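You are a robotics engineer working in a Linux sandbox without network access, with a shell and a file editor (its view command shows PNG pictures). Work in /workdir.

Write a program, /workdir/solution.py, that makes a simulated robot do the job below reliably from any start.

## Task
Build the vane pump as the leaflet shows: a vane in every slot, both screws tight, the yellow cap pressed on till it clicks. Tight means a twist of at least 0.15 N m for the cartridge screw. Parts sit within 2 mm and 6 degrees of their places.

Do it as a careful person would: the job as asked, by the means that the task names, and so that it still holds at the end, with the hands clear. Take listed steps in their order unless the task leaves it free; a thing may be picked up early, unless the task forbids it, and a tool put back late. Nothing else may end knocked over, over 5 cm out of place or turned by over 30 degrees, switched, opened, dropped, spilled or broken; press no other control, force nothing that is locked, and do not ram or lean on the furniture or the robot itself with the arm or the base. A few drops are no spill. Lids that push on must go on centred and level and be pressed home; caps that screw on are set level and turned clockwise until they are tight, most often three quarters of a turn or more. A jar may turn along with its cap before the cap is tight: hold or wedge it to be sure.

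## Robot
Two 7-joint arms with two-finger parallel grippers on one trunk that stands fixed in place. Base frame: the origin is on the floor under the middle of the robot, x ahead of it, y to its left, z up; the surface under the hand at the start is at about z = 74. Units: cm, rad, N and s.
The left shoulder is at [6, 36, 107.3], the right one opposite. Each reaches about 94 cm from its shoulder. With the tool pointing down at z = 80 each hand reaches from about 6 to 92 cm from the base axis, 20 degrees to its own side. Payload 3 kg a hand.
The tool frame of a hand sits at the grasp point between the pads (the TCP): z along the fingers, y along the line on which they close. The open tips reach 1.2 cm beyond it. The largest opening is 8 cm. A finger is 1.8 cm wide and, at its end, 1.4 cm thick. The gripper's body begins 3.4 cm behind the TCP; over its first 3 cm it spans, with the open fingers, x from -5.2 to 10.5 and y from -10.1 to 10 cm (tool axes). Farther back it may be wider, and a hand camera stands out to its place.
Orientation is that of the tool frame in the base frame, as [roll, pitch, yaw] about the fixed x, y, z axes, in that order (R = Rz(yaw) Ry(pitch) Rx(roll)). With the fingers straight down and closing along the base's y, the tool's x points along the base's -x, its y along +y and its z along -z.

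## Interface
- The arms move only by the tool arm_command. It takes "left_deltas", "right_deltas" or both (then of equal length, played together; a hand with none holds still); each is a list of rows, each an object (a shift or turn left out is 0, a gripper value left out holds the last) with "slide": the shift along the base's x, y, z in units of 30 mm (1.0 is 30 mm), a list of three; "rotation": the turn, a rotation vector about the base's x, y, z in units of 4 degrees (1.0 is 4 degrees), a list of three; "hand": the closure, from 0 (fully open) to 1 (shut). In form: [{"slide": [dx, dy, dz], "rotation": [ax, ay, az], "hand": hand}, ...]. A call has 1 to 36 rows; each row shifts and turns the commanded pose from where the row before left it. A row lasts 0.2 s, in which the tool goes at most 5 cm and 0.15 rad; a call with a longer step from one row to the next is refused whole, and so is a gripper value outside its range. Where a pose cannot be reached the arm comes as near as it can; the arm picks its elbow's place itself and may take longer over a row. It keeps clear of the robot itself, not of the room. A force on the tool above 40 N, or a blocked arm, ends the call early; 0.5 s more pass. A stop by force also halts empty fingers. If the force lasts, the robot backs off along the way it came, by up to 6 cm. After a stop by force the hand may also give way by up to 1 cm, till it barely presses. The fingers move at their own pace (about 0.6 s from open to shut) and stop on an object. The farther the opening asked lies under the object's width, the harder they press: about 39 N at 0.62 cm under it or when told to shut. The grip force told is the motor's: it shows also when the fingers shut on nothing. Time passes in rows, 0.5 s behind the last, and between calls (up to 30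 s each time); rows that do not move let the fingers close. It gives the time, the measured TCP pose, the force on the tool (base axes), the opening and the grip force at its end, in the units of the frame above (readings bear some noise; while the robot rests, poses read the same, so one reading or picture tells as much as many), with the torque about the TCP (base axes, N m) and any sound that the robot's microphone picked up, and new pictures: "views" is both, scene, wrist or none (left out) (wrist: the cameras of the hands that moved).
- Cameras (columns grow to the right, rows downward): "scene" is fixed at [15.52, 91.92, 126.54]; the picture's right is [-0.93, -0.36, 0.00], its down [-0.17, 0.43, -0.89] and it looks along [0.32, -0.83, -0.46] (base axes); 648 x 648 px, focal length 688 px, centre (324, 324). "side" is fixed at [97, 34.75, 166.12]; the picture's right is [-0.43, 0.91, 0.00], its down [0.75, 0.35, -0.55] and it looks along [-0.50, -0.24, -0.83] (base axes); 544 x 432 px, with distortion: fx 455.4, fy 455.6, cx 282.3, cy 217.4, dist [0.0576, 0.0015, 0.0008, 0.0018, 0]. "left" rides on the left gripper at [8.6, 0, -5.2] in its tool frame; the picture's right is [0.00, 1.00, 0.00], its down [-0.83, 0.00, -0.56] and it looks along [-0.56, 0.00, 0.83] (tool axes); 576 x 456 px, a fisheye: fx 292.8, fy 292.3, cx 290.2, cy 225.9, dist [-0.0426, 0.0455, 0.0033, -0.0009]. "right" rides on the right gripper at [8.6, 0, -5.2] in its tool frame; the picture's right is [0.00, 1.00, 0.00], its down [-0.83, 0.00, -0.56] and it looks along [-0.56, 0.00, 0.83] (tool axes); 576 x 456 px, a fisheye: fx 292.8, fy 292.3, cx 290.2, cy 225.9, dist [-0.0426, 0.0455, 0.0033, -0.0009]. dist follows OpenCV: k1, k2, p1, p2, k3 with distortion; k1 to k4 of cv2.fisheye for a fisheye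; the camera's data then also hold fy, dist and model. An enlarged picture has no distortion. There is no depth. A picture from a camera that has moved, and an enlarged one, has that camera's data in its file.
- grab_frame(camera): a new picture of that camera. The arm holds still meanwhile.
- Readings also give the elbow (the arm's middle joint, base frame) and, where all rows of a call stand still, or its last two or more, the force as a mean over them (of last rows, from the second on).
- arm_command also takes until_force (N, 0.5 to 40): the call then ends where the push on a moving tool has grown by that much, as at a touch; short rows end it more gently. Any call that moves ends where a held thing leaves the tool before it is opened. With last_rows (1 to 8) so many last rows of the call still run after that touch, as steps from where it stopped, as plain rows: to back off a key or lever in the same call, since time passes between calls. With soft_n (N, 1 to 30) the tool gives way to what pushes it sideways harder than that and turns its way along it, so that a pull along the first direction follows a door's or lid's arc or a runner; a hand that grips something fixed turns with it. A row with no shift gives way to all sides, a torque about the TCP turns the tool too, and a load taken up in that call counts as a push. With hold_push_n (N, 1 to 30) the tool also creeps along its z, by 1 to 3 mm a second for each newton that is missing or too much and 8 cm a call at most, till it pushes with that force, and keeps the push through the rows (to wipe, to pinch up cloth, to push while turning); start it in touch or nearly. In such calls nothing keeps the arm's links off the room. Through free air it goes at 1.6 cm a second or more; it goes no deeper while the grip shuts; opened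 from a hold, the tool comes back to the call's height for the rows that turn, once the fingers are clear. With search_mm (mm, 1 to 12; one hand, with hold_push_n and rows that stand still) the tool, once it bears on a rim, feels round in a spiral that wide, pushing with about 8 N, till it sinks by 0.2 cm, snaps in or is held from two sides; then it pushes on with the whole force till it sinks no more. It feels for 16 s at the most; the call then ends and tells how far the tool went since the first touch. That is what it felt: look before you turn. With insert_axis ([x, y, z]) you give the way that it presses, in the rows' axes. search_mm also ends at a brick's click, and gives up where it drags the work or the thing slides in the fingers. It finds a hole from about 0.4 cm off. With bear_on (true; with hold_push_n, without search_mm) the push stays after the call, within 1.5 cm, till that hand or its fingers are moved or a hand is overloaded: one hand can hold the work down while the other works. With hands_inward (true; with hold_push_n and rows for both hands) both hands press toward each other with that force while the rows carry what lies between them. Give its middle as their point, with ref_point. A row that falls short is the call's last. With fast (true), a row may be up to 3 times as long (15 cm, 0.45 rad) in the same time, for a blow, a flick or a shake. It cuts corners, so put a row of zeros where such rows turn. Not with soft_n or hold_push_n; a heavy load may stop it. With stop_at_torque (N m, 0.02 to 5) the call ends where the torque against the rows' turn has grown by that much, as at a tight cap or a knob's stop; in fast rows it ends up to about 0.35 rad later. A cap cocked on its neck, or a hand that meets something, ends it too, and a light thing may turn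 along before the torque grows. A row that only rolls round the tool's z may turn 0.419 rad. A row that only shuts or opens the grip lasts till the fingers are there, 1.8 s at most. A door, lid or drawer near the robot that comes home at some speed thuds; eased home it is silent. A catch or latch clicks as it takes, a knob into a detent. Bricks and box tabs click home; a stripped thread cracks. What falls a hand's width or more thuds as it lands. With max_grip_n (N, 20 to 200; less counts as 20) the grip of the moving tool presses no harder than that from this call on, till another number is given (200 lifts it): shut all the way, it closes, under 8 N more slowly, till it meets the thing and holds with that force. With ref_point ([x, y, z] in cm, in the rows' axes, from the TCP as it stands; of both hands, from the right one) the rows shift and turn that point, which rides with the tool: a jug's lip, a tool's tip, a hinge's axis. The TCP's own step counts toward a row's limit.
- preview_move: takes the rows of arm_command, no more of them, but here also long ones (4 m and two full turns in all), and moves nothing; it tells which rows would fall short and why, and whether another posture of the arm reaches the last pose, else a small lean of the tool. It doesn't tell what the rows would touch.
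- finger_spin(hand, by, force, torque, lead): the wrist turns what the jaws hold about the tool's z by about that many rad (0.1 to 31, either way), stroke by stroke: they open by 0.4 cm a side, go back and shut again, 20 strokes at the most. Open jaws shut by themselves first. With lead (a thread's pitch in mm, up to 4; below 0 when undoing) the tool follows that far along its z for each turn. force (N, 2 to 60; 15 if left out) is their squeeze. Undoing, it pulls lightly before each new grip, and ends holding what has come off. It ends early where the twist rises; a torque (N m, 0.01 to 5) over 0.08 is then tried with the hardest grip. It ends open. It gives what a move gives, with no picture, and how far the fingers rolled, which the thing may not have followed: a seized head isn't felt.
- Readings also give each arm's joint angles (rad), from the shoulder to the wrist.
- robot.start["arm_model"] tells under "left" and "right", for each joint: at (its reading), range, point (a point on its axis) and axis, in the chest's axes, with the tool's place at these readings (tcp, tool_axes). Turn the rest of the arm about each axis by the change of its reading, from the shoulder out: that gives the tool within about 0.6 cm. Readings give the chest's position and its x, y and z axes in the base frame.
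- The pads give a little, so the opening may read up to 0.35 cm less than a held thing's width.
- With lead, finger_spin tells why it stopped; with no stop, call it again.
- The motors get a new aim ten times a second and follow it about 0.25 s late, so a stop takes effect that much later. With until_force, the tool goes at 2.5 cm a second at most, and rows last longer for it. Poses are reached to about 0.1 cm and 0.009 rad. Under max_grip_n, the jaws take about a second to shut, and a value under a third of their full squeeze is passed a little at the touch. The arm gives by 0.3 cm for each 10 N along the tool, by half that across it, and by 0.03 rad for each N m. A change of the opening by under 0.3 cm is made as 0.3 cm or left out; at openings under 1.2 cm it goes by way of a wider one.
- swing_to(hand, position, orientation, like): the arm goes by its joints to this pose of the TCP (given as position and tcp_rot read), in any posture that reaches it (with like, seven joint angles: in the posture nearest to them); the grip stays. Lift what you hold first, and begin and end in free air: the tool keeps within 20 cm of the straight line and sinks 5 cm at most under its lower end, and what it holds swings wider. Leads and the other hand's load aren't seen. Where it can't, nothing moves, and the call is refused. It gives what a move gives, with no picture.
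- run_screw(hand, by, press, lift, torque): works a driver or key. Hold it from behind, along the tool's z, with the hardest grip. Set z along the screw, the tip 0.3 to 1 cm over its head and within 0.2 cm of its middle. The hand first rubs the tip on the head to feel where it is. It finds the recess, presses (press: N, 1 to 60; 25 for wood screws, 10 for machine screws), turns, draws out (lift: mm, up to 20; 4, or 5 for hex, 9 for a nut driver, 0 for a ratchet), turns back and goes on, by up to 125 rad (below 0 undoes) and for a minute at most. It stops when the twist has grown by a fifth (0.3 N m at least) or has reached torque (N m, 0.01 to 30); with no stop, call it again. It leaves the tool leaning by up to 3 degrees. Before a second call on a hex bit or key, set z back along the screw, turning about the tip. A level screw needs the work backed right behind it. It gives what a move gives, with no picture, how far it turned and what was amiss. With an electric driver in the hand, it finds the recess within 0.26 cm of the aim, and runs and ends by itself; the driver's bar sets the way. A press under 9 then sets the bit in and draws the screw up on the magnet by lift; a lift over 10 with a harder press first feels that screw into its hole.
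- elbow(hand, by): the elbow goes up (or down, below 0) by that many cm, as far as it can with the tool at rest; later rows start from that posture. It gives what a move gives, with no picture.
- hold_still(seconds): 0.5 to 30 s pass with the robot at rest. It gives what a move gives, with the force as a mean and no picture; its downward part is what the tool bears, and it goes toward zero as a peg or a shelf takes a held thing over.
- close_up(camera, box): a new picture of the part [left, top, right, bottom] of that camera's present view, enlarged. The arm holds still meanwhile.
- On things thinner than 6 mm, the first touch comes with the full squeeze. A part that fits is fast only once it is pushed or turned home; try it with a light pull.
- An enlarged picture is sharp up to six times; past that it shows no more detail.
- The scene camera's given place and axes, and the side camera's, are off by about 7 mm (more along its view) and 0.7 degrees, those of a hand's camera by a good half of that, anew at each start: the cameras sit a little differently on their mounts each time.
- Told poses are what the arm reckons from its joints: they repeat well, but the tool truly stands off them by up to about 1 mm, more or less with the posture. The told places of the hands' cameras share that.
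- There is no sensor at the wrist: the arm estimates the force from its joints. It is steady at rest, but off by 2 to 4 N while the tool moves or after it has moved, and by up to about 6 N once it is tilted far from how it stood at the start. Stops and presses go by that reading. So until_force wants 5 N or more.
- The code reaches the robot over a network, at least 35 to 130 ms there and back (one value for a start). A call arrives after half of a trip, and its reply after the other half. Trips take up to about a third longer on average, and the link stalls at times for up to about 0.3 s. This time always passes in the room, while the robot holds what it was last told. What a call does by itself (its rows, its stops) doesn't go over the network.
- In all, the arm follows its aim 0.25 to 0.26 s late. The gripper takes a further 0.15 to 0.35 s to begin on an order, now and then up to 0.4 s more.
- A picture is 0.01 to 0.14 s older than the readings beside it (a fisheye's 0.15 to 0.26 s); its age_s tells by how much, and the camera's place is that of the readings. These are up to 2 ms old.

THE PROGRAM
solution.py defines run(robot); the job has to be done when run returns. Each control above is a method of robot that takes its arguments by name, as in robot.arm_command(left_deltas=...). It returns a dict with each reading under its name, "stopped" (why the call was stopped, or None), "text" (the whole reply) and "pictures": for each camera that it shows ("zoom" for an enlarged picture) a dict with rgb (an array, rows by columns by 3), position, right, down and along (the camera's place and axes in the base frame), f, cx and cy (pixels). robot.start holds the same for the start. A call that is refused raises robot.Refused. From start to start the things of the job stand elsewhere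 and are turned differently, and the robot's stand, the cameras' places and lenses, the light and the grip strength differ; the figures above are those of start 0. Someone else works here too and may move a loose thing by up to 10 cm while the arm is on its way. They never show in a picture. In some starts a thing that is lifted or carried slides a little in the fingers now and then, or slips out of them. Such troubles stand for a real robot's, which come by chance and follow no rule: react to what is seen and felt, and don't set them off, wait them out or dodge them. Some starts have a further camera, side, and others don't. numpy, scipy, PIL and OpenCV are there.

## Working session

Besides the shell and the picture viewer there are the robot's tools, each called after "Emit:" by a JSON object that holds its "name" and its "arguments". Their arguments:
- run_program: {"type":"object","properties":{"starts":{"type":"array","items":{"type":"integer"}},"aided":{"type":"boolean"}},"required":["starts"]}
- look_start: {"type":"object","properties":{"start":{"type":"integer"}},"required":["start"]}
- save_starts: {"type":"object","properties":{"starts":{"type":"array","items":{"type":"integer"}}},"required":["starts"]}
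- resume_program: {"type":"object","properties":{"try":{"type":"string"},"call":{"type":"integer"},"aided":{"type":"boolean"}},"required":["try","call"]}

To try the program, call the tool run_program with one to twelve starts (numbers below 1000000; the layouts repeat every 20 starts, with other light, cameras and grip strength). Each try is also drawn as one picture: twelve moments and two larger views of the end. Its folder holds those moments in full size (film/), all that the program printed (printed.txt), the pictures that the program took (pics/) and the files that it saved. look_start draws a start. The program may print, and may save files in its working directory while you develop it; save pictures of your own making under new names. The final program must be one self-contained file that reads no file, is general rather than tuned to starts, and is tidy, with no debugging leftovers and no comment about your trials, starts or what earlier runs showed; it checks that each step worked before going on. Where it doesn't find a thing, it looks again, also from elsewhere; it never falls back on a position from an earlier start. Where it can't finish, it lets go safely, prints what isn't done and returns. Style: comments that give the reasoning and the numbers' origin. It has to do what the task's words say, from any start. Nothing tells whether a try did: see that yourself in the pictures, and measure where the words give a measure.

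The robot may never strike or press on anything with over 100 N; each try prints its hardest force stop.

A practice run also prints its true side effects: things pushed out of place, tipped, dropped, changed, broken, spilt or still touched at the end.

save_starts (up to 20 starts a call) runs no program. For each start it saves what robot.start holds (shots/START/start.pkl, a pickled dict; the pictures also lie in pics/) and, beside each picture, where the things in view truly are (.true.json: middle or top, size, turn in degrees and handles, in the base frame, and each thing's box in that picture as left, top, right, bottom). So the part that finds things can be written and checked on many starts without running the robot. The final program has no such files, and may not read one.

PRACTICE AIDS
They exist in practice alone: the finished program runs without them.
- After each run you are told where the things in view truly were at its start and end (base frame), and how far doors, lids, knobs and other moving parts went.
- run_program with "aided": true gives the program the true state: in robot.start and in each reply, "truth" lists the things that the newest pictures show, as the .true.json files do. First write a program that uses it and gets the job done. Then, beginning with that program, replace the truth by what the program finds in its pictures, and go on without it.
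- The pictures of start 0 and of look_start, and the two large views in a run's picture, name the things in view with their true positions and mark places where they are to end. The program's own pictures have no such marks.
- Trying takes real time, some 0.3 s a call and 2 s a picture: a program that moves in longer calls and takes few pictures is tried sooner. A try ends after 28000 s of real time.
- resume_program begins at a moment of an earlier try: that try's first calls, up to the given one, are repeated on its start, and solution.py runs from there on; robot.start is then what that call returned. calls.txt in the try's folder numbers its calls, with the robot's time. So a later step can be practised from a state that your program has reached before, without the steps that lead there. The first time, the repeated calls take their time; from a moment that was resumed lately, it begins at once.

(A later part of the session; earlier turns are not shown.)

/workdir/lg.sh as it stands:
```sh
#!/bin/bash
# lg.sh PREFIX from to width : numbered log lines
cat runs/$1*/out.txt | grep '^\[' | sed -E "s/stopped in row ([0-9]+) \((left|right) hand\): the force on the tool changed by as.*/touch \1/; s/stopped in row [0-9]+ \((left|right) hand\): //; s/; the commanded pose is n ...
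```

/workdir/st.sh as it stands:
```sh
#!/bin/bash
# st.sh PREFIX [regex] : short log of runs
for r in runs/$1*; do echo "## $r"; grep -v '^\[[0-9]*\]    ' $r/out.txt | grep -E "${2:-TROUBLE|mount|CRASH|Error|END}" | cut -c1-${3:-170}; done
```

Emit:
{"name": "run_program", "arguments": {"starts": [38,26,28,32,21,27], "aided": true}}

```text
start 38: the program ran to its end; ended at 2449 s after 1966 calls; force stops 0; side effects: none; picture: runs/034_start38/film.png
truly, at the start (base frame, cm): vane pump body middle [60.2, -2.9, 77.9], turned 15.0 degrees; locating pin middle [47.0, -28.4, 76.5], turned -90.0 degrees; locating pin middle [47.0, -32.8, 76.5], turned -90.0 degrees; cam ring middle [65.1, -18.3, 75.1], turned 63.0 degrees; slotted rotor middle [46.9, 34.8, 75.1], turned 164.0 degrees; vane middle [48.0, 7.6, 75.6], turned -90.0 degrees; vane middle [48.0, 11.8, 75.6], turned -90.0 degrees; vane middle [48.0, 16.0, 75.6], turned -90.0 degrees; vane middle [48.0, 20.2, 75.6], turned -90.0 degrees; vane middle [48.0, 24.4, 75.6], turned -90.0 degrees; vane middle [57.0, 7.6, 75.6], turned -90.0 degrees; vane middle [57.0, 11.8, 75.6], turned -90.0 degrees; vane middle [57.0, 16.0, 75.6], turned -90.0 degrees; vane middle [57.0, 20.2, 75.6], turned -90.0 degrees; vane middle [57.0, 24.4, 75.6], turned -90.0 degrees; pressure plate middle [57.6, -31.4, 75.1], turned -88.0 degrees
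truly, at the end (base frame, cm): vane pump body middle [60.2, -2.9, 77.9], turned 15.0 degrees; locating pin middle [47.0, -28.4, 76.5], turned -90.0 degrees; locating pin middle [47.0, -32.8, 76.5], turned -79.0 degrees; cam ring middle [65.1, -18.3, 75.1], turned 63.0 degrees; slotted rotor middle [46.9, 34.8, 75.1], turned 164.0 degrees; vane middle [48.0, 7.6, 75.6], turned -90.0 degrees; vane middle [48.0, 11.8, 75.6], turned -90.0 degrees; vane middle [48.0, 16.0, 75.6], turned -90.0 degrees; vane middle [48.0, 20.2, 75.6], turned -90.0 degrees; vane middle [48.0, 24.4, 75.6], turned -90.0 degrees; vane middle [57.0, 7.6, 75.6], turned -90.0 degrees; vane middle [57.0, 11.8, 75.6], turned -90.0 degrees; vane middle [57.0, 16.0, 75.6], turned -90.0 degrees; vane middle [57.0, 20.2, 75.6], turned -90.0 degrees; vane middle [57.0, 24.4, 75.6], turned -90.0 degrees; pressure plate middle [57.6, -31.4, 75.1], turned -87.0 degrees
GAVE UP

start 26: the program ran to its end; ended at 1093 s after 708 calls; force stops 0; side effects: none; picture: runs/034_start26/film.png
truly, at the start (base frame, cm): vane pump body middle [41.4, 9.1, 77.9], turned 140.0 degrees; locating pin middle [32.0, -13.4, 76.5], turned -90.0 degrees; locating pin middle [32.0, -17.8, 76.5], turned -90.0 degrees; cam ring middle [65.2, -33.1, 75.1], turned 110.0 degrees; slotted rotor middle [39.7, 46.3, 75.1], turned -122.0 degrees; vane middle [33.0, 22.6, 75.6], turned -90.0 degrees; vane middle [33.0, 26.8, 75.6], turned -90.0 degrees; vane middle [33.0, 31.0, 75.6], turned -90.0 degrees; vane middle [33.0, 35.2, 75.6], turned -90.0 degrees; vane middle [33.0, 39.4, 75.6], turned -90.0 degrees; vane middle [42.0, 22.6, 75.6], turned -90.0 degrees; vane middle [42.0, 26.8, 75.6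], turned -90.0 degrees; vane middle [42.0, 31.0, 75.6], turned -90.0 degrees; vane middle [42.0, 35.2, 75.6], turned -90.0 degrees; vane middle [42.0, 39.4, 75.6], turned -90.0 degrees; pressure plate middle [45.5, -10.9, 75.1], turned -38.0 degrees
truly, at the end (base frame, cm): vane pump body middle [41.4, 9.1, 77.9], turned 140.0 degrees; locating pin middle [32.0, -13.4, 76.5], turned -90.0 degrees; locating pin middle [32.0, -17.8, 76.5], turned -90.0 degrees; cam ring middle [65.2, -33.1, 75.1], turned 110.0 degrees; slotted rotor middle [39.7, 46.3, 75.1], turned -122.0 degrees; vane middle [33.0, 22.6, 75.6], turned -90.0 degrees; vane middle [33.0, 26.8, 75.6], turned -90.0 degrees; vane middle [33.0, 31.0, 75.6], turned -90.0 degrees; vane middle [33.0, 35.2, 75.6], turned -90.0 degrees; vane middle [33.0, 39.4, 75.6], turned -90.0 degrees; vane middle [42.0, 22.6, 75.6], turned -90.0 degrees; vane middle [42.0, 26.8, 75.6], turned -90.0 degrees; vane middle [42.0, 31.0, 75.6], turned -90.0 degrees; vane middle [42.0, 35.2, 75.6], turned -90.0 degrees; vane middle [42.0, 39.4, 75.6], turned -90.0 degrees; pressure plate middle [45.5, -10.9, 75.1], turned -38.0 degrees

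start 28: the program ran to its end; ended at 2658 s after 1949 calls; force stops 8, the hardest at 56 N; side effects: none; picture: runs/034_start28/film.png
truly, at the start (base frame, cm): vane pump body middle [62.7, 24.9, 77.9], turned 151.0 degrees; locating pin middle [42.0, -23.4, 76.5], turned -90.0 degrees; locating pin middle [42.0, -27.8, 76.5], turned -90.0 degrees; cam ring middle [63.2, 6.4, 75.1], turned -116.0 degrees; slotted rotor middle [43.2, -5.3, 75.1], turned 112.0 degrees; vane middle [43.0, 12.6, 75.6], turned -90.0 degrees; vane middle [43.0, 16.8, 75.6], turned -90.0 degrees; vane middle [43.0, 21.0, 75.6], turned -90.0 degrees; vane middle [43.0, 25.2, 75.6], turned -90.0 degrees; vane middle [43.0, 29.4, 75.6], turned -90.0 degrees; vane middle [52.0, 12.6, 75.6], turned -90.0 degrees; vane middle [52.0, 16.8, 75.6], turned -90.0 degrees; vane middle [52.0, 21.0, 75.6], turned -90.0 degrees; vane middle [52.0, 25.2, 75.6], turned -90.0 degrees; vane middle [52.0, 29.4, 75.6], turned -90.0 degrees; pressure plate middle [58.0, -17.9, 75.1], turned -9.0 degrees
truly, at the end (base frame, cm): vane pump body middle [62.7, 24.9, 77.9], turned 151.0 degrees; locating pin middle [42.0, -23.4, 76.5], turned -90.0 degrees; locating pin middle [42.0, -27.8, 76.5], turned -90.0 degrees; cam ring middle [63.2, 6.4, 75.1], turned -116.0 degrees; slotted rotor middle [43.2, -5.3, 75.1], turned 112.0 degrees; vane middle [43.0, 12.6, 75.6], turned -90.0 degrees; vane middle [43.0, 16.8, 75.6], turned -90.0 degrees; vane middle [43.0, 21.0, 75.6], turned -90.0 degrees; vane middle [43.0, 25.2, 75.6], turned -90.0 degrees; vane middle [43.0, 29.4, 75.6], turned -90.0 degrees; vane middle [52.0, 12.6, 75.6], turned -90.0 degrees; vane middle [52.0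, 16.8, 75.6], turned -90.0 degrees; vane middle [52.0, 21.0, 75.6], turned -90.0 degrees; vane middle [52.0, 25.2, 75.6], turned -90.0 degrees; vane middle [52.0, 29.4, 75.6], turned -90.0 degrees; pressure plate middle [58.0, -17.9, 75.1], turned -9.0 degrees
GAVE UP

start 32: the program ran to its end; ended at 2024 s after 1481 calls; force stops 0; side effects: none; picture: runs/034_start32/film.png
truly, at the start (base frame, cm): vane pump body middle [59.6, 4.4, 77.9], turned -151.0 degrees; locating pin middle [57.0, -18.4, 76.5], turned -90.0 degrees; locating pin middle [57.0, -22.8, 76.5], turned -90.0 degrees; cam ring middle [67.0, -12.9, 75.1], turned -6.0 degrees; slotted rotor middle [78.1, 1.5, 75.1], turned 73.0 degrees; vane middle [58.0, 17.6, 75.6], turned -90.0 degrees; vane middle [58.0, 21.8, 75.6], turned -90.0 degrees; vane middle [58.0, 26.0, 75.6], turned -90.0 degrees; vane middle [58.0, 30.2, 75.6], turned -90.0 degrees; vane middle [58.0, 34.4, 75.6], turned -90.0 degrees; vane middle [67.0, 17.6, 75.6], turned -90.0 degrees; vane middle [67.0, 21.8, 75.6], turned -90.0 degrees; vane middle [67.0, 26.0, 75.6], turned -90.0 degrees; vane middle [67.0, 30.2, 75.6], turned -90.0 degrees; vane middle [67.0, 34.4, 75.6], turned -90.0 degrees; pressure plate middle [80.5, -18.5, 75.1], turned -44.0 degrees
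truly, at the end (base frame, cm): vane pump body middle [59.6, 4.4, 77.9], turned -151.0 degrees; locating pin middle [57.0, -18.4, 76.5], turned -90.0 degrees; locating pin middle [57.0, -22.8, 76.5], turned -90.0 degrees; cam ring middle [67.0, -12.9, 75.1], turned -6.0 degrees; slotted rotor middle [78.1, 1.5, 75.1], turned 73.0 degrees; vane middle [58.0, 17.6, 75.6], turned -90.0 degrees; vane middle [58.0, 21.8, 75.6], turned -90.0 degrees; vane middle [58.0, 26.0, 75.6], turned -90.0 degrees; vane middle [58.0, 30.2, 75.6], turned -90.0 degrees; vane middle [58.0, 34.4, 75.6], turned -90.0 degrees; vane middle [67.0, 17.6, 75.6], turned -90.0 degrees; vane middle [67.0, 21.8, 75.6], turned -90.0 degrees; vane middle [67.0, 26.0, 75.6], turned -90.0 degrees; vane middle [67.0, 30.2, 75.6], turned -90.0 degrees; vane middle [67.0, 34.4, 75.6], turned -90.0 degrees; pressure plate middle [73.0, -23.0, 75.1], turned -32.0 degrees
GAVE UP

start 21: the program ran to its end; ended at 1248 s after 825 calls; force stops 0; side effects: none; picture: runs/034_start21/film.png
truly, at the start (base frame, cm): vane pump body middle [60.5, 20.1, 77.9], turned -178.0 degrees; locating pin middle [42.0, -3.4, 76.5], turned -90.0 degrees; locating pin middle [42.0, -7.8, 76.5], turned -90.0 degrees; cam ring middle [59.8, -4.3, 75.1], turned -120.0 degrees; slotted rotor middle [44.1, 13.7, 75.1], turned 96.0 degrees; vane middle [43.0, 32.6, 75.6], turned -90.0 degrees; vane middle [43.0, 36.8, 75.6], turned -90.0 degrees; vane middle [43.0, 41.0, 75.6], turned -90.0 degrees; vane middle [43.0, 45.2, 75.6], turned -90.0 degrees; vane middle [43.0, 49.4, 75.6], turned -90.0 degrees; vane middle [52.0, 32.6, 75.6], turned -90.0 degrees; vane middle [52.0, 36.8, 75.6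], turned -90.0 degrees; vane middle [52.0, 41.0, 75.6], turned -90.0 degrees; vane middle [52.0, 45.2, 75.6], turned -90.0 degrees; vane middle [52.0, 49.4, 75.6], turned -90.0 degrees; pressure plate middle [76.0, -14.2, 75.1], turned 36.0 degrees
truly, at the end (base frame, cm): vane pump body middle [60.5, 20.1, 77.9], turned -178.0 degrees; locating pin middle [42.0, -3.4, 76.5], turned -90.0 degrees; locating pin middle [42.0, -7.8, 76.5], turned -90.0 degrees; cam ring middle [59.8, -4.3, 75.1], turned -120.0 degrees; slotted rotor middle [44.1, 13.7, 75.1], turned 96.0 degrees; vane middle [43.0, 32.6, 75.6], turned -90.0 degrees; vane middle [43.0, 36.8, 75.6], turned -90.0 degrees; vane middle [43.0, 41.0, 75.6], turned -90.0 degrees; vane middle [43.0, 45.2, 75.6], turned -90.0 degrees; vane middle [43.0, 49.4, 75.6], turned -90.0 degrees; vane middle [52.0, 32.6, 75.6], turned -90.0 degrees; vane middle [52.0, 36.8, 75.6], turned -90.0 degrees; vane middle [52.0, 41.0, 75.6], turned -90.0 degrees; vane middle [52.0, 45.2, 75.6], turned -90.0 degrees; vane middle [52.0, 49.4, 75.6], turned -90.0 degrees; pressure plate middle [76.0, -14.2, 75.1], turned 36.0 degrees
GAVE UP

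start 27: the program ran to its end; ended at 642 s after 471 calls; force stops 0; side effects: none; picture: runs/034_start27/film.png
truly, at the start (base frame, cm): vane pump body middle [45.0, 10.0, 77.9], turned -90.0 degrees; locating pin middle [32.0, -8.4, 76.5], turned -90.0 degrees; locating pin middle [32.0, -12.8, 76.5], turned -90.0 degrees; cam ring middle [44.5, -6.1, 75.1], turned -39.0 degrees; slotted rotor middle [55.7, 29.9, 75.1], turned 112.0 degrees; vane middle [33.0, 27.6, 75.6], turned -90.0 degrees; vane middle [33.0, 31.8, 75.6], turned -90.0 degrees; vane middle [33.0, 36.0, 75.6], turned -90.0 degrees; vane middle [33.0, 40.2, 75.6], turned -90.0 degrees; vane middle [33.0, 44.4, 75.6], turned -90.0 degrees; vane middle [42.0, 27.6, 75.6], turned -90.0 degrees; vane middle [42.0, 31.8, 75.6], turned -90.0 degrees; vane middle [42.0, 36.0, 75.6], turned -90.0 degrees; vane middle [42.0, 40.2, 75.6], turned -90.0 degrees; vane middle [42.0, 44.4, 75.6], turned -90.0 degrees; pressure plate middle [57.8, 11.6, 75.1], turned 42.0 degrees
truly, at the end (base frame, cm): vane pump body middle [45.0, 10.0, 77.9], turned -90.0 degrees; locating pin middle [32.0, -8.4, 76.5], turned -90.0 degrees; locating pin middle [32.0, -12.8, 76.5], turned -90.0 degrees; cam ring middle [44.5, -6.1, 75.1], turned -39.0 degrees; slotted rotor middle [55.7, 29.9, 75.1], turned 112.0 degrees; vane middle [33.0, 27.6, 75.6], turned -90.0 degrees; vane middle [33.0, 31.8, 75.6], turned -90.0 degrees; vane middle [33.0, 36.0, 75.6], turned -90.0 degrees; vane middle [33.0, 40.2, 75.6], turned -90.0 degrees; vane middle [33.0, 44.4, 75.6], turned -90.0 degrees; vane middle [42.0, 27.6, 75.6], turned -90.0 degrees; vane middle [42.0, 31.8, 75.6], turned -90.0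 degrees; vane middle [42.0, 36.0, 75.6], turned -90.0 degrees; vane middle [42.0, 40.2, 75.6], turned -90.0 degrees; vane middle [42.0, 44.4, 75.6], turned -90.0 degrees; pressure plate middle [57.8, 11.6, 75.1], turned 42.0 degrees
```

```bash
cd /workdir; for s in 38 26 28 32 21 27; do echo "## $s"; grep -E "===|TROUBLE|GAVE|DROP" runs/034_start$s/out.txt | sed 's/^\[[0-9]*\] //' | cut -c1-60 | uniq -c | head -24 | tr '\n' ';' | sed 's/  */ /g; s/TROUBLE //g'; echo; done; grep -E "TRUTH|before|holder" runs/034_start27/out.txt | head -8 | cut -c1-420
```

```text
## 38
 1 === cycle 0 159.9; 1 DROP key [ 51.97 -36.74 92.95]; 3 the jaws didn't close on the key as they should; 1 === cycle 1 563.2; 1 DROP key [ 60.94 -27.67 93. ]; 1 === cycle 2 703.2; 1 DROP key [ 55.25 -20.07 92.95]; 15 the key is nowhere to be seen; 1 GAVE UP; 1 === END 2449.2;
## 26
 1 === cycle 0 164.0; 1 DROP key [ 41.86 -20.85 92.95]; 1 === cycle 1 284.8; 1 DROP key [ 43.78 -22.86 92.95]; 3 the key doesn't go into the hole; 1 === cycle 2 861.7; 1 DROP key [ 40.05 -18.4 92.92]; 1 the key doesn't go into the hole; 1 the jaws didn't close on the key as they should; 1 === END 1092.4;
## 28
 1 === cycle 0 157.4; 1 the key didn't come up; 1 DROP key [57.55 -4.77 93.04]; 4 the jaws didn't close on the key as they should; 1 stopped in row 6 (right hand): the held thing left t; 1 === cycle 1 864.8; 1 the key doesn't go into the hole; 2 the jaws didn't close on the key as they should; 1 DROP key [ 57.17 -23.35 93.02]; 1 the jaws didn't close on the key as they should; 1 stopped in row 21 (right hand): the force on the too; 1 stopped in row 14 (right hand): the force on the too; 1 stopped in row 15 (right hand): the force on the too; 3 the jaws didn't close on the key as they should; 6 the key is nowhere to be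 seen; 1 the jaws didn't close on the key as they should; 1 the key is nowhere to be seen; 1 GAVE UP; 1 === END 2657.9;
## 32
 1 === cycle 0 170.9; 1 DROP key [ 63.72 -16.18 92.97]; 4 the jaws didn't close on the key as they should; 1 === cycle 1 584.8; 1 DROP key [ 61.65 -19.71 93. ]; 6 the jaws didn't close on the key as they should; 9 the key is nowhere to be seen; 1 GAVE UP; 1 === END 2023.7;
## 21
 1 === cycle 0 156.0; 1 DROP key [62.05 -8.5 93.01]; 1 the jaws didn't close on the key as they should; 1 the key isn't where it was seen; 4 the jaws didn't close on the key as they should; 1 the key isn't where it was seen; 1 the jaws didn't close on the key as they should; 2 the key isn't where it was seen; 1 the jaws didn't close on the key as they should; 1 the key isn't where it was seen; 2 the jaws didn't close on the key as they should; 1 the key isn't where it was seen; 1 GAVE UP; 1 === END 1247.5;
## 27
 1 === cycle 0 152.7; 1 DROP key [ 41.65 -20.2 93.02]; 1 === cycle 1 331.3; 1 DROP key [ 45.64 -12.38 93.14]; 1 === cycle 2 474.7; 1 DROP key [ 39.29 -18.01 92.93]; 1 === END 641.6;
[92] holder [ 42.99 -23.94  74.6 ] y90.1 l0.0 []
[157]   before [3.22 0.   4.75] tip [ 42.94 -23.93  79.6 ]
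[159]   TRUTH [] told mid [ 42.97 -24.03  84.57] tip [ 42.96 -24.03  79.57] axis [0. 0. 1.]
[218]   before [-0.03 -0.05  9.26] tip [ 43.02 -24.04  79.61]
[220]   TRUTH [] told mid [ 43.06 -23.91  84.65] tip [ 43.08 -23.96  79.65] axis [-0.    0.01  1.  ]
[293]   before [3.2  0.   4.75] tip [ 42.97 -23.95  79.56]
[295]   TRUTH [] told mid [ 42.96 -23.93  84.56] tip [ 42.96 -23.95  79.56] axis [-0.  0.  1.]
[324]   before [-0.04  0.08  9.24] tip [ 42.97 -23.92  79.61]
```

```bash
cd /workdir; for s in 38 32 21; do ./st.sh 034_start$s '===|TROUBLE|take|found|DROP' 110 | head -24; done
```

```text
## runs/034_start38
[92] === cycle 0 159.9
[98]  found key exactly racked [ 58.03 -43.97  74.6 ] y90.3 l0.0
[98]  take key exactly right cost 0.4 yaw -1.57 tilt 0.00 w 1.57
[109] DROP key [ 51.97 -36.74  92.95]
[149]  found key roughly  [ 50.86 -41.43  74.33] y-171.5 l86.7
[149]  take key roughly right cost 2.9 yaw 0.15 tilt 0.00 w 2.03
[155] TROUBLE the jaws didn't close on the key as they should
[196]  found key roughly  [ 50.81 -41.34  74.33] y-171.7 l86.7
[196]  take key roughly right cost 5.9 yaw 0.14 tilt 0.00 w 2.03
[202] TROUBLE the jaws didn't close on the key as they should
[243]  found key roughly  [ 50.81 -41.41  74.33] y-171.8 l86.7
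[243]  take key roughly right cost 8.9 yaw 0.14 tilt 0.00 w 2.03
[249] TROUBLE the jaws didn't close on the key as they should
[287]  found key roughly  [ 50.87 -41.32  74.33] y-171.2 l86.7
[287]  take key roughly right cost 11.9 yaw 0.15 tilt 0.00 w 2.03
[309]  found key exactly  [ 52.89 -25.1   74.33] y-169.2 l86.7
[309]  take key exactly right cost 1.9 yaw 1.76 tilt 0.75 w 0.60
[379]  found key exactly racked [ 58.23 -43.87  74.6 ] y148.7 l1.3
[379]  take key exactly right cost 0.1 yaw -0.55 tilt 0.00 w 1.57
[406]  found key exactly racked [ 57.93 -43.97  74.6 ] y101.6 l0.4
[406] === cycle 1 563.2
[406]  take key exactly right cost 0.4 yaw -1.37 tilt 0.00 w 1.57
[417] DROP key [ 60.94 -27.67  93.  ]
## runs/034_start32
[92] === cycle 0 170.9
[98]  found key exactly racked [ 68.02 -34.01  74.6 ] y89.9 l0.0
[98]  take key exactly right cost 0.5 yaw 1.57 tilt 0.00 w 1.57
[113] DROP key [ 63.72 -16.18  92.97]
[156]  found key roughly  [87.08 -6.34 74.33] y-52.1 l86.7
[156]  take key roughly right cost 4.0 yaw -0.91 tilt 0.00 w 2.03
[163] TROUBLE the jaws didn't close on the key as they should
[204]  found key roughly  [87.17 -6.36 74.33] y-52.5 l86.7
[204]  take key roughly right cost 7.1 yaw -0.92 tilt 0.00 w 2.03
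[212] TROUBLE the jaws didn't close on the key as they should
[253]  found key roughly  [87.19 -6.37 74.33] y-52.5 l86.7
[253]  take key roughly right cost 10.1 yaw -0.92 tilt 0.00 w 2.03
[261] TROUBLE the jaws didn't close on the key as they should
[269]  found key roughly  [ 85.65 -18.74  74.33] y-139.6 l86.7
[269]  take key roughly right cost 8.5 yaw -1.47 tilt 0.30 w 0.60
[288]  found key exactly  [ 65.68 -52.63  74.33] y-139.4 l86.7
[288]  take key exactly right cost 1.7 yaw 2.28 tilt 0.75 w 0.60
[318]  found key exactly racked [ 57.55 -32.26  74.6 ] y40.6 l0.1
[318]  take key exactly right cost 0.2 yaw 0.71 tilt 0.00 w 1.57
[329] TROUBLE the jaws didn't close on the key as they should
[336]  found key exactly racked [ 57.37 -32.    74.6 ] y40.5 l0.1
[336]  take key exactly right cost 3.2 yaw 0.71 tilt 0.00 w 1.57
[358]  found key exactly racked [ 67.96 -34.03  74.6 ] y78.2 l0.2
## runs/034_start21
[92] === cycle 0 156.0
[98]  found key exactly racked [ 53.01 -19.07  74.6 ] y89.9 l0.0
[98]  take key exactly left cost 1.2 yaw -1.57 tilt 0.00 w 1.57
[113] DROP key [62.05 -8.5  93.01]
[158]  found key roughly  [73.91 -7.17 74.33] y-80.0 l86.7
[158]  take key roughly right cost 0.5 yaw 0.17 tilt 0.00 w 0.60
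[165] TROUBLE the jaws didn't close on the key as they should
[211]  found key exactly  [82.59  8.4  74.33] y-34.2 l86.7
[211]  take key exactly left cost 5.1 yaw -3.74 tilt 0.30 w 2.03
[232]  found key exactly  [76.95 12.49 74.33] y-33.8 l86.7
[232]  take key exactly left cost 2.4 yaw -2.16 tilt 0.75 w 0.60
[235] TROUBLE the key isn't where it was seen
[273]  found key roughly  [67.7  -1.87 74.33] y147.4 l86.7
[273]  take key roughly right cost 1.5 yaw 1.00 tilt 0.00 w 0.60
[281] TROUBLE the jaws didn't close on the key as they should
[322]  found key roughly  [67.98 -2.1  74.33] y149.7 l86.7
[322]  take key roughly left cost 3.0 yaw 1.04 tilt 0.00 w 0.60
[332] TROUBLE the jaws didn't close on the key as they should
[371]  found key roughly  [67.81 -2.   74.33] y148.4 l86.7
[371]  take key roughly left cost 3.7 yaw -0.55 tilt 0.00 w 2.03
[424]  found key roughly  [68.03 -5.08 74.33] y150.6 l86.7
[424]  take key roughly right cost 1.3 yaw 1.06 tilt 0.00 w 0.60
[432] TROUBLE the jaws didn't close on the key as they should
```

```bash
cd /workdir; cat exp/pick.py | head -20; for s in 38 32 21; do grep -m3 "locate.*KEY " <(sed -n '/DROP/,$p' runs/034_start$s/out.txt) | cut -c1-100; done;  grep -E "guess|strays" runs/034_start38/out.txt | sed -n '1,22p' | cut -c1-110
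```

```text
#!/usr/bin/env python3
"pick.py COLS SIZE run:n run:n ... [-g|-n]"
exec(open('/workdir/exp/vw.py').read())
import io,contextlib
a=[x for x in sys.argv[1:] if x not in('-g','-n')]; ims=[]
for x in a[2:]:
    r,n=x.split(':'); r=r if 'start' in r else r.replace('_','_start')
    with contextlib.redirect_stdout(io.StringIO()): L=load(r)
    e=[e for e in L if e['n']<=int(n)][-1]; v=V(e); im=draw(v,txt=f"{r.split('start')[1]}:{e['n']} "+' '.join(f'{f[3]:.2f}' for f in e['fits']))
    for sh,g,p,q in e['fits'] if '-n' not in sys.argv else ():
        if sh in globals():
            if '-g' in sys.argv: draw(v,globals()[sh],Pose(*g),im=im,col=(255,0,0))
            draw(v,globals()[sh],Pose(*p),im=im)
    ims.append(im)
show(ims,int(a[0]),size=int(a[1]))
[113]  locate#113 KEY [ 58.46 -36.02  74.33] y-90.0 l86.7 d=[6.53 9.76 0.  ] q=0.26
[119]  locate#119 KEY [ 49.98 -39.96  74.33] y-179.8 l86.7 d=[0.46 1.02 0.  ] q=0.45
[119]  locate#119 KEY [ 49.85 -40.08  76.68] y-179.5 l86.7 d=[0.32 0.9  0.  ] q=0.61
[117]  locate#117 KEY [65.98 -7.09 74.33] y-18.1 l86.7 d=[ 2.35 18.06  0.  ] q=0.17
[117]  locate#117 KEY [ 68.43 -20.09  76.53] y-128.8 l86.7 d=[4.79 5.06 0.  ] q=0.18
[153]  locate#153 KEY [ 85.64 -18.7   74.33] y-139.7 l86.7 d=[5.37 2.15 0.  ] q=0.64
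[119]  locate#119 KEY [54.11 -4.9  74.33] y79.2 l86.7 d=[-7.9  12.59  0.  ] q=0.29
[119]  locate#119 KEY [63.51  0.58 76.53] y-8.8 l86.7 d=[ 1.5  18.07  0.  ] q=0.18
[125]  locate#125 KEY [64.92 -0.04 74.33] y-8.7 l86.7 d=[-0.76 17.62  0.  ] q=0.20
[95]   guess#95 key racked=False mid=[ 58.4  -45.    78.46] lean=87 q=0.26 cover=0.63
[95]   guess#95 key racked=True mid=[ 58.03 -43.97  83.6 ] lean=0 q=0.94 cover=0.91
[98]   guess#98 key racked=True mid=[ 58.03 -43.97  83.6 ] lean=0 q=0.85 cover=-0.04
[113]   guess#113 key racked=False mid=[ 49.47 -36.02  74.86] lean=87 q=0.26 cover=0.36
[113]  strays#113 [(49.3, -31.7)]
[116]  strays#116 [(49.5, -32.0)]
[119]   guess#119 key racked=False mid=[ 49.96 -30.97  74.86] lean=87 q=0.45 cover=0.81
[119]   guess#119 key racked=False mid=[ 49.78 -31.09  77.21] lean=87 q=0.61 cover=0.82
[119]  strays#119 [(49.5, -32.5)]
[149]  strays#125 []
[149]  strays#128 []
[149]  strays#131 []
[149]  strays#134 []
[149]  strays#140 [(50.1, -32.1)]
[149]  strays#143 [(49.6, -32.3)]
[149]  strays#146 [(49.9, -33.4)]
[149]  strays#149 [(50.3, -33.2)]
[160]   guess#160 key racked=False mid=[ 49.81 -30.98  74.86] lean=87 q=0.48 cover=0.81
[160]   guess#160 key racked=False mid=[ 49.72 -31.05  77.21] lean=87 q=0.52 cover=0.81
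[163]   guess#163 key racked=False mid=[ 49.81 -30.98  74.86] lean=87 q=0.39 cover=-0.87
[163]  strays#160 [(49.5, -32.4)]
[166]  strays#166 [(49.7, -32.5)]
```

```bash
cd /workdir; python3 exp/pick.py 4 400 034_38:119 034_38:163 034_32:117 034_32:153 034_21:119 034_21:125 034_21:211 034_21:235  034_38:600 034_32:470 034_28:130 034_28:900 -n
```

```text
(no output)
```

View /workdir/m1.png

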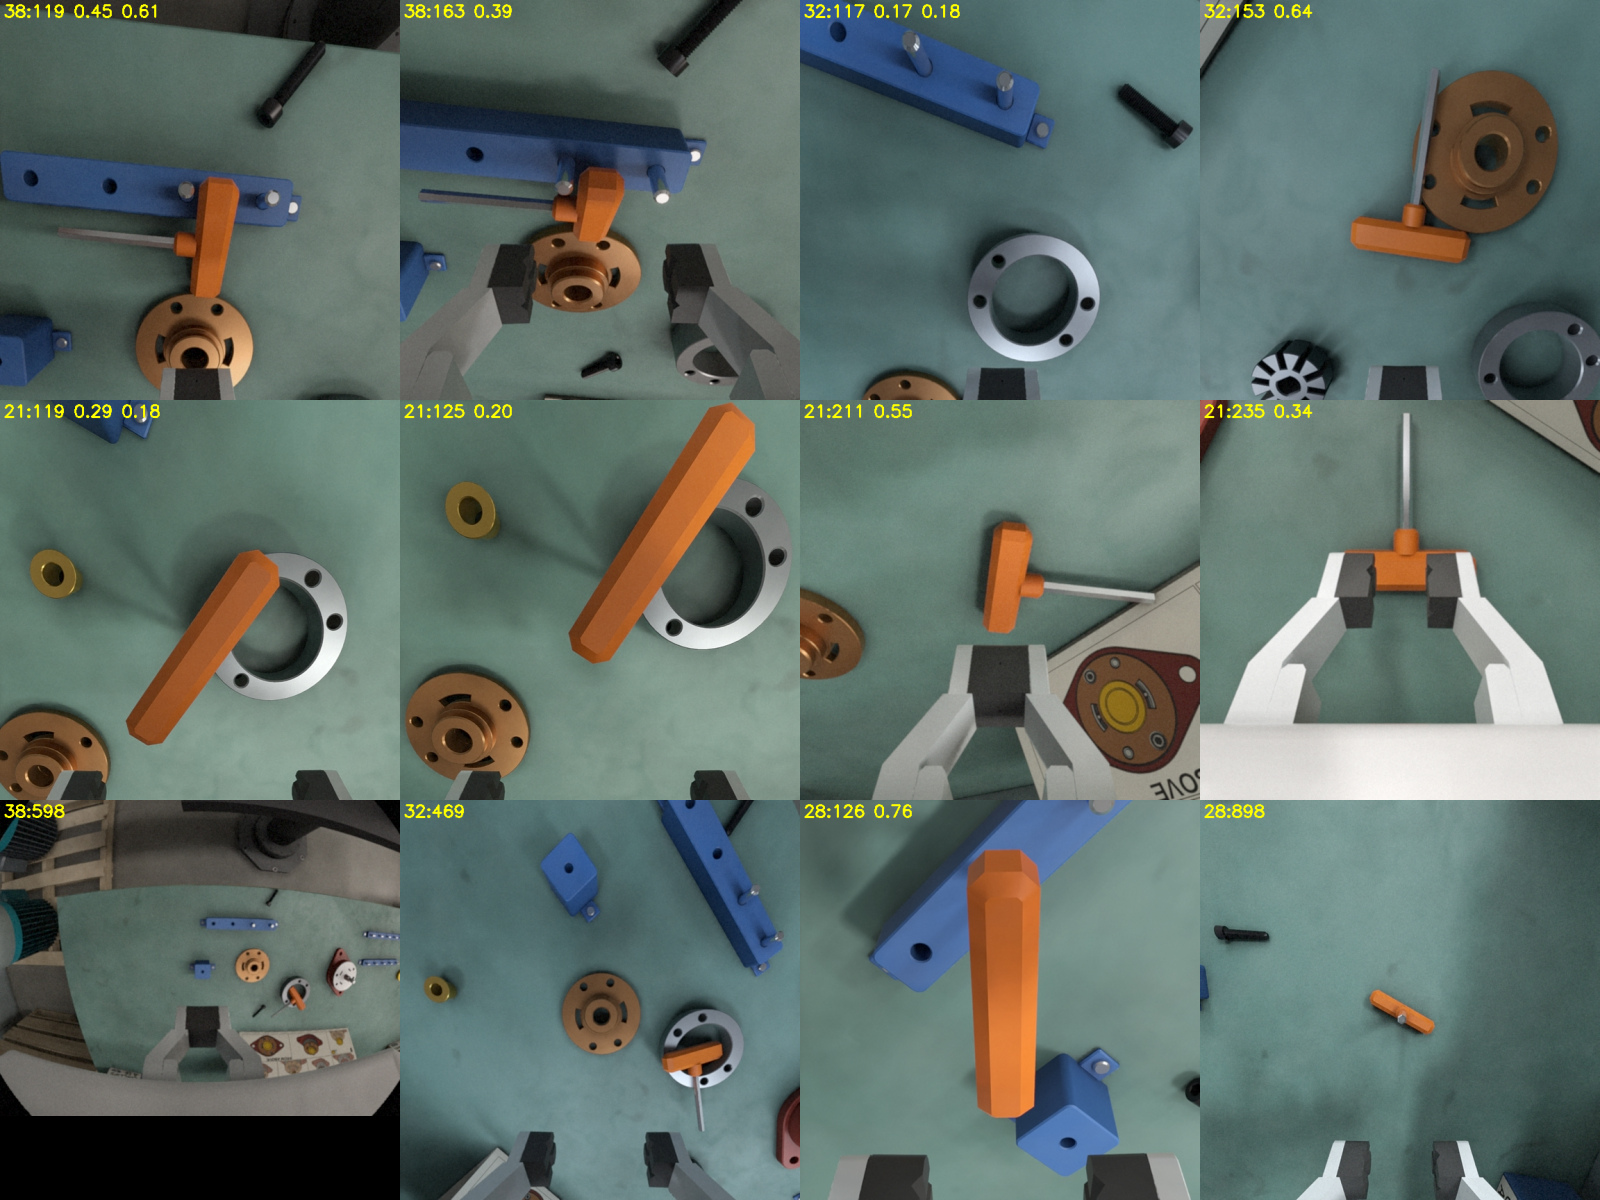

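```bash
cd /workdir; ./st.sh 034_start26 '===|TROUBLE|take|found|DROP|set_down|key hold|before' 100 | sed -n '12,62p'
```

```text
[155]  take key exactly right cost 0.1 yaw -0.26 tilt 0.00 w 1.57
[164]  set_down [ 42.93 -29.01  74.6 ] y101.2 l0.0 tilt -0.00
[165]   before [ 0.06 -0.02  9.27] tip [ 42.95 -29.02  79.51]
[167]  key hold True [ 0.02 -0.02  9.18] 0.003
[179]  found key exactly racked [ 42.96 -28.95  74.6 ] y100.9 l0.1
[179] === cycle 1 284.8
[179]  take key exactly right cost 0.5 yaw -1.38 tilt 0.00 w 1.57
[190] DROP key [ 43.78 -22.86  92.95]
[233]  found key roughly  [ 49.63 -17.93  74.33] y-98.5 l86.7
[233]  take key roughly right cost 4.7 yaw 1.42 tilt 0.30 w 2.03
[240]  set_down [62.34 -8.23 74.33] y-143.5 l86.7 tilt 0.30
[252]  found key exactly  [50.37 -5.93 74.33] y126.2 l86.7
[252]  take key exactly right cost 0.0 yaw 0.63 tilt 0.00 w 0.60
[265]  set_down [51.69  6.25 74.33] y36.2 l86.7 tilt 0.00
[277]  found key exactly  [51.74  6.29 74.33] y36.4 l86.7
[277]  take key exactly right cost 1.7 yaw -0.94 tilt 0.75 w 0.60
[287]  set_down [ 42.93 -29.01  74.6 ] y171.4 l0.0 tilt -0.76
[288]   before [3.16 0.   4.74] tip [ 42.87 -29.04  79.62]
[290]  key hold True [ 3.45 -0.    5.07] -0.717
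[340]  found key exactly  [ 42.25 -36.07  77.93] y171.6 l86.7
[340]  take key exactly right cost 3.4 yaw 1.42 tilt 0.75 w 0.60
[350]  set_down [ 42.93 -29.01  74.6 ] y171.6 l0.0 tilt -0.76
[351]   before [3.23 0.   4.76] tip [ 42.93 -28.98  79.59]
[353]  key hold True [ 3.65 -0.01  5.33] -0.761
[358] TROUBLE the key doesn't go into the hole
[360]  set_down [63.35 -7.35 74.33] y-135.0 l86.7 tilt 0.75
[373]  found key exactly  [62.81 -6.93 74.33] y-135.1 l86.7
[373]  take key exactly right cost 1.4 yaw 2.35 tilt 0.75 w 0.60
[383]  set_down [ 42.93 -29.01  74.6 ] y179.9 l0.0 tilt -0.76
[384]   before [ 3.23 -0.    4.69] tip [ 42.89 -28.93  79.6 ]
[386]  key hold True [ 3.09 -0.01  4.31] -0.856
[387] TROUBLE the key doesn't go into the hole
[389]  set_down [50.65  5.35 74.33] y45.0 l86.7 tilt 0.66
[402]  found key exactly  [50.36  5.76 74.33] y45.3 l86.7
[402]  take key exactly right cost 1.6 yaw -0.78 tilt 0.75 w 0.60
[412]  set_down [ 42.93 -29.01  74.6 ] y-179.7 l0.0 tilt -0.76
[413]   before [3.26 0.   4.74] tip [ 42.82 -29.01  79.55]
[415]  key hold True [3.54 0.01 5.06] -0.715
[421] TROUBLE the key doesn't go into the hole
[423]  set_down [ 42.93 -29.01  74.6 ] y180.0 l0.0 tilt -0.72
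[424]   before [3.54 0.01 5.06] tip [ 42.94 -29.    79.6 ]
[426]  key hold True [3.9  0.02 5.04] -0.707
[449]  found key exactly  [ 43.19 -36.07  77.93] y-176.0 l86.7
[449]  take key exactly right cost 3.5 yaw 1.64 tilt 0.75 w 0.60
[460]  set_down [ 42.93 -29.01  74.6 ] y-176.0 l0.0 tilt -0.76
[461]   before [ 3.2  -0.    4.74] tip [ 42.89 -29.03  79.61]
[463]  key hold False [ 3.2  -0.    4.74] -0.763
[514]  found key exactly racked [ 42.96 -28.99  74.6 ] y-175.2 l0.4
[514]  take key exactly right cost 0.0 yaw 0.08 tilt 0.00 w 1.57
[527]  set_down [ 42.93 -29.01  74.6 ] y101.2 l0.0 tilt 0.01
[528]   before [-0.05  0.04  9.38] tip [ 42.83 -29.09  79.61]
```

```bash
cd /workdir; cat src/30_view.py
```

```text
# ---------------------------------------------------------------- seeing

# Where a hand's camera nominally sits, in tool axes (from the task). Its true mount is off by a
# few mm and is measured at each start: six numbers, a shift and a turn.
CAMERA = Pose([8.6, 0, -5.2], turn([0, -np.arcsin(0.5624), 0]) @ about_z(PI / 2))
TIP = 1.2                         # the fingers reach this far beyond the TCP


def pixels(lens, rays):
    """Where rays (camera axes) fall in a picture, be it a fisheye's or an enlarged one."""
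    if lens.get("model") == "fisheye":
        r = np.hypot(rays[..., 0], rays[..., 1]) + 1e-9
        t = np.minimum(np.arctan2(r, rays[..., 2]), 1.3)
        scale = t * np.polyval([*lens["dist"][::-1], 1], t * t) / r
    else:
        scale = 1 / np.maximum(rays[..., 2], 1e-3)
    focal = [lens["f"], lens.get("fy", lens["f"])]
    return rays[..., :2] * scale[..., None] * focal + [lens["cx"] - 0.5, lens["cy"] - 0.5]


def ramp(x, low, high):
    return np.clip((x - low) / (high - low), 0, 1)


def colours(rgb):
    """How far each pixel is of each colour, 0 to 1. Log ratios of the channels, less those of the
    green bench in the same picture, don't depend on the light, the shade or the camera's cast."""
    log = np.log(cv2.GaussianBlur(rgb.astype(np.float32), (0, 0), 0.8) + 8)
    green, blue = log[..., 1] - log[..., 0], log[..., 2] - log[..., 1]
    sample = (green > 0.14) & (blue < 0.15) & (rgb[..., 1] > 50)
    if sample.any():
        green, blue = green - np.median(green[sample]), blue - np.median(blue[sample])
    around = np.log(cv2.medianBlur(np.ascontiguousarray(rgb[..., 1]), 41) + 8.0, dtype=np.float32)
    bluish, reddish = ramp(blue, 0.2, 0.35), ramp(-green, 0.45, 0.6)
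    dark = ramp(around - log.max(axis=2), 0.45, 0.85) * (1 - bluish)
    yellowish, fiery = ramp(-blue, 0.1, 0.22), ramp(-green, 0.8, 0.9)
    pale = ramp(-green, 0.08, 0.15)
    return {"bench": (1 - pale) * (1 - yellowish) * (1 - ramp(blue, 0.08, 0.16)) * (1 - dark),
            "grey": np.maximum(pale * (1 - yellowish) * (1 - reddish) * (1 - bluish), dark),
            "warm": yellowish * (1 - fiery), "orange": yellowish * fiery,
            "red": reddish * (1 - yellowish), "blue": bluish, "dark": dark}


class View:
    """A picture of a hand's camera, with the tool's pose at that moment."""

    def __init__(self, picture, tool, mount, opening):
        self.lens, self.tool, self.mount, self.opening = picture, tool, mount, opening
        self.rgb = picture["rgb"]
        # The square root evens out the grain between dark and bright parts.
        self.tone = cv2.GaussianBlur(np.sqrt(self.rgb.astype(np.float32) + 4), (0, 0), 1.0)
        self.colours = colours(self.rgb)
        # What is neither bench, rack nor pump body. Bare steel mirrors their colours in places.
        self.stuff = 1 - self.colours["bench"] - self.colours["blue"] - self.colours["red"]

    def camera(self):
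        return self.tool * Pose(CAMERA.p + self.mount[:3], turn(self.mount[3:]) @ CAMERA.R)

    def project(self, points):
        return pixels(self.lens, self.camera().into(points))

    def shows(self, points):
        uv = self.project(points)
        return ((uv > 4) & (uv < np.array(self.rgb.shape[1::-1]) - 5)).all(axis=-1)

    def sample(self, image, points):
        uv = self.project(points).astype(np.float32)
        return cv2.remap(image, uv[..., 0], uv[..., 1], cv2.INTER_LINEAR, borderMode=cv2.BORDER_REPLICATE)

    def in_fingers(self, points):
        x, y, z = np.moveaxis(self.tool.into(points), -1, 0)
        out = abs(y) - self.opening / 2
        flare = np.maximum(-z - 0.5, 0)
        return (abs(x) < 1.05) & (z < TIP + 0.1) & (out > 0.02) & (out < 1.5 + flare)

    def pixels_per_cm(self, point):
        return self.lens["f"] / np.linalg.norm(point - self.camera().p)


def flat_grid(centre, half, step):
    """Points of a level square; the first index runs along x, the second along y."""
    a = np.arange(-round(half / step), round(half / step) + 1) * step
    x, y = np.meshgrid(a, a, indexing="ij")
    return np.asarray(centre) + np.stack([x, y, 0 * x], axis=-1)


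def edge_field(view, grid):
    """Edges on a level plane as (cos, sin) of their doubled direction: bright on dark counts as
    dark on bright, since the metal's shade changes with the view. Strong edges saturate at 1."""
    image = view.sample(view.tone, grid)
    gx, gy = cv2.Scharr(image, -1, 0, 1) / 32, cv2.Scharr(image, -1, 1, 0) / 32
    field = np.dstack([(gy * gy - gx * gx).sum(axis=2), (-2 * gx * gy).sum(axis=2)])
    field *= (view.shows(grid) / ((gx * gx + gy * gy).sum(axis=2) + 0.04))[..., None]
    return cv2.GaussianBlur(field.astype(np.float32), (0, 0), 1.0)


def search(view, shape, guess, span, turns=(0.0,), count=3):
    """The best few poses within `span` cm of the guess, over the given turns about the vertical.
    Edges alone would take a shadow and a highlight for a pin, so its colour counts as well."""
    eye = view.camera().p
    edges = shape.seen(view, guess)
    if len(edges) < 8:
        return []
    plane = np.median(guess.out(edges[:, :3])[:, 2])
    pivot = guess.out(np.mean([edge[:, 2].mean() for edge in shape.edges]) * UP)
    centre = eye + (pivot - eye) * (plane - eye[2]) / (pivot[2] - eye[2])

    def flatten(points):
        return (eye + (points - eye) * ((plane - eye[2]) / (points[:, 2:] - eye[2])) - centre)[:, :2]

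    reach = 1.15 * np.linalg.norm(flatten(guess.out(edges[:, :3])), axis=1).max() + 0.4
    step = np.clip(reach / 70, 0.035, 0.08)
    half = int(reach / step)
    grid = flat_grid(centre, (half + int(span / step)) * step, step)
    field, found = np.dstack([edge_field(view, grid), view.sample(view.stuff, grid)]), []
    for angle in turns:
        pose = Pose(pivot + about_z(angle) @ (guess.p - pivot), about_z(angle) @ guess.R)
        world = placed(shape.seen(view, pose) if angle else edges, pose)
        if len(world) < 8:
            continue
        at = flatten(world[:, :3])
        along = flatten(world[:, :3] + 0.01 * world[:, 3:]) - at
        doubled = 2 * np.arctan2(along[:, 1], along[:, 0])
        cell = np.clip(np.rint(at / step).astype(np.int32) + half, 0, 2 * half)
        lines, inside = np.zeros((2 * half + 1, 2 * half + 1, 2)), np.zeros((2 * half + 1, 2 * half + 1))
        np.add.at(lines, tuple(cell.T), np.stack([np.cos(doubled), np.sin(doubled)], axis=1))
        cv2.fillConvexPoly(inside, cv2.convexHull(cell[:, ::-1].copy()), 1)
        border = cv2.dilate(inside, np.ones((9, 9))) - inside
        template = np.dstack([lines / max(len(world), len(edges)), (inside / inside.sum() - border / border.sum()) / 2])
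        score = cv2.matchTemplate(field, template.astype(np.float32), cv2.TM_CCORR)
        best = np.unravel_index(score.argmax(), score.shape)
        shift = (np.array(best) - len(score) // 2) * step
        found.append((score.max(), angle, Pose(pose.p + [*shift, 0], pose.R)))
    kept = []
    for score, angle, pose in sorted(found, key=lambda item: -item[0]):
        if len(kept) < count and all(abs(angle - other) > 0.2 for other, _ in kept):
            kept.append((angle, pose))
    return [pose for _, pose in kept]


def nearest_edges(view, edges, window):
    """For each model point, the picture's edge across it within `window` pixels:
    its pixel, the direction across, and a weight that is 0 where there is none."""
    uv = view.project(edges[:, :3])
    along = view.project(edges[:, :3] + 0.01 * edges[:, 3:]) - uv
    along /= np.linalg.norm(along, axis=1, keepdims=True) + 1e-12
    across = along[:, ::-1] * [1, -1]
    steps = np.arange(-window - 1, window + 1.1, 0.5)
    profile = 0
    for aside in (-2, 0, 2):
        at = (uv[:, None] + steps[:, None] * across[:, None] + aside * along[:, None]).astype(np.float32)
        profile += cv2.remap(view.tone, at[..., 0], at[..., 1], cv2.INTER_LINEAR,
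                             borderMode=cv2.BORDER_REPLICATE) / 3
    slope, steps = np.linalg.norm(profile[:, 2:] - profile[:, :-2], axis=2), steps[1:-1]
    peak = (slope[:, 1:-1] >= slope[:, :-2]) & (slope[:, 1:-1] > slope[:, 2:])
    merit = peak * np.minimum(slope[:, 1:-1], 0.6) * np.exp(-0.5 * (steps[1:-1] / (0.6 * window)) ** 2)
    rows, best = np.arange(len(uv)), merit.argmax(axis=1) + 1
    before, top, after = (slope[rows, best + k] for k in (-1, 0, 1))
    offset = steps[best] + 0.25 * (before - after) / np.minimum(before - 2 * top + after, -1e-9)
    weight = (merit.max(axis=1) > 0) * (top > 0.15) * np.minimum(top / 0.6, 1)
    return uv + np.where(weight > 0, offset, 0)[:, None] * across, across, weight


def agreement(view, shape, pose):
    """The share of the shape's edges that the picture shows within 0.35 mm of their places."""
    edges = shape.seen(view, pose)
    if len(edges) < 8:
        return 0.0
    edges, scale = placed(edges, pose), view.pixels_per_cm(pose.p)
    at, across, weight = nearest_edges(view, edges, max(3, 0.1 * scale))
    miss = abs(((view.project(edges[:, :3]) - at) * across).sum(axis=1))
    return float(np.mean(np.minimum(2 * weight, 1) * (miss < max(1.0, 0.035 * scale))))


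def refine(view, shape, pose, spread, axes=np.eye(3), windows=(0.14, 0.08, 0.04)):
    """Pull the shape onto the picture's edges. `spread` is how far it may be off: three shifts
    and three turns along `axes`, 0 for what is known."""
    spread, scale = np.array(spread, float), view.pixels_per_cm(pose.p)
    free, x = spread > 0, np.zeros(np.count_nonzero(spread))

    def moved(x):
        change = np.zeros(6)
        change[free] = x * spread[free]
        return Pose(pose.p + axes @ change[:3], turn(axes @ change[3:]) @ pose.R)

    for window in windows:
        edges = shape.seen(view, moved(x))
        if len(edges) < 8:
            break
        window = max(2.0, window * scale)
        at, across, weight = nearest_edges(view, placed(edges, moved(x)), window)

        def misses(x):
            miss = ((view.project(moved(x).out(edges[:, :3])) - at) * across).sum(axis=1)
            return np.concatenate([miss * weight, x])

        x = least_squares(misses, x, loss="cauchy", f_scale=max(window / 4, 0.6), max_nfev=6).x
    return moved(x)


def locate(view, shape, guess, span, swing=None, rise=0.0):
    """The pose and agreement of a part within `span` of the guess, turned by up to `swing` from it
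    (any way if left out). It is at the guess's height, or with `rise` about that much off it."""
    period = shape.period if abs(guess.R[2, 2]) > 0.9 else 2 * PI
    swing = period / 2 if swing is None else swing
    turns = np.arange(-int(swing / 0.05), int(swing / 0.05) + 1) * 0.05
    spread = [0.5, 0.5, rise, rise / 30, rise / 30, 0.2 if period else 0]
    windows = (0.25, 0.2, 0.14, 0.08, 0.04) if rise else (0.14, 0.08, 0.04)
    poses = [refine(view, shape, pose, spread, windows=windows) for pose in search(view, shape, guess, span, turns)]
    return max([(pose, agreement(view, shape, pose)) for pose in poses] + [(guess, 0.0)], key=lambda item: item[1])


def height_of(view, shape, pose, heights):
    """Which of these heights over `pose` the part has, and its agreement there. Seen aslant, a
    small part that is higher looks like one that is nearer, so its place has to be known."""
    merits = [agreement(view, shape, refine(view, shape, pose.raised(height), [0.03, 0.03, 0, 0, 0, 0],
                                            windows=(0.06, 0.04))) for height in heights]
    smooth = np.convolve(np.pad(merits, 1, "edge"), [0.3, 0.4, 0.3], "valid")
    best = int(np.argmax(smooth - 0.1 * np.abs(heights)))
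    return float(heights[best]), merits[best]


def fit_mount(views, shape, poses):
    """The camera mount under which all views of one part on the bench agree on its pose.
    Sets the mount that the views share; returns the part's pose and the least agreement."""
    mount = views[0].mount
    middle = np.mean([pose.p for pose in poses], axis=0)
    x = np.concatenate([mount, middle[:2], [poses[0].yaw]])
    spread = np.array([0.4] * 3 + [0.008] * 3 + [9, 9, 9])         # the task's mounting errors
    for window in (3, 4, 3):
        seen = [shape.seen(view, pose) for view, pose in zip(views, poses)]
        found = [nearest_edges(view, placed(edges, pose), window)
                 for view, edges, pose in zip(views, seen, poses)]

        def misses(x):
            mount[:] = x[:6]
            pose = standing([x[6], x[7], TABLE], x[8])
            rows = [((view.project(pose.out(edges[:, :3])) - at) * across).sum(axis=1) * weight
                    for view, edges, (at, across, weight) in zip(views, seen, found)]
            return np.concatenate(rows + [x[:6] / spread[:6]])

        x = least_squares(misses, x, loss="soft_l1", x_scale=spread, max_nfev=20).x
        mount[:] = x[:6]
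        pose = standing([x[6], x[7], TABLE], x[8])
        poses = [refine(view, shape, pose, [0.5, 0.5, 0, 0, 0, 0.2]) for view in views]
    return pose, max(apart(pose.p, other.p) for other in poses)
```

```bash
cd /workdir; python3 exp/pick.py 3 560 034_21:229 034_21:232 034_21:235 -g; ./lg.sh 034_start21 218 236 140 30 | grep -v " r n\| l n"
```

```text
[220] set_down [77.05 12.43 74.33] y-34.2 l86.7 tilt 0.30
[229] locate#229 KEY [76.95 12.49 74.33] y-33.8 l86.7 d=[12.36 2.48 0. ] q=0.58
[229] guess#229 key racked=False mid=[71.96 5.02 74.86] lean=87 q=0.58 cover=0.80
[232] locate#232 KEY [77.02 12.45 74.33] y-34.1 l86.7 d=[ 0.06 -0.04 0. ] q=0.46
[232] guess#232 key racked=False mid=[71.96 5.02 74.86] lean=87 q=0.46 cover=-0.08
[232] found key exactly [76.95 12.49 74.33] y-33.8 l86.7
[232] take key exactly left cost 2.4 yaw -2.16 tilt 0.75 w 0.60
[235] locate#235 KEY [76.92 12.6 74.33] y-32.9 l86.7 d=[-0.03 0.11 0. ] q=0.34
[235] TROUBLE the key isn't where it was seen
```

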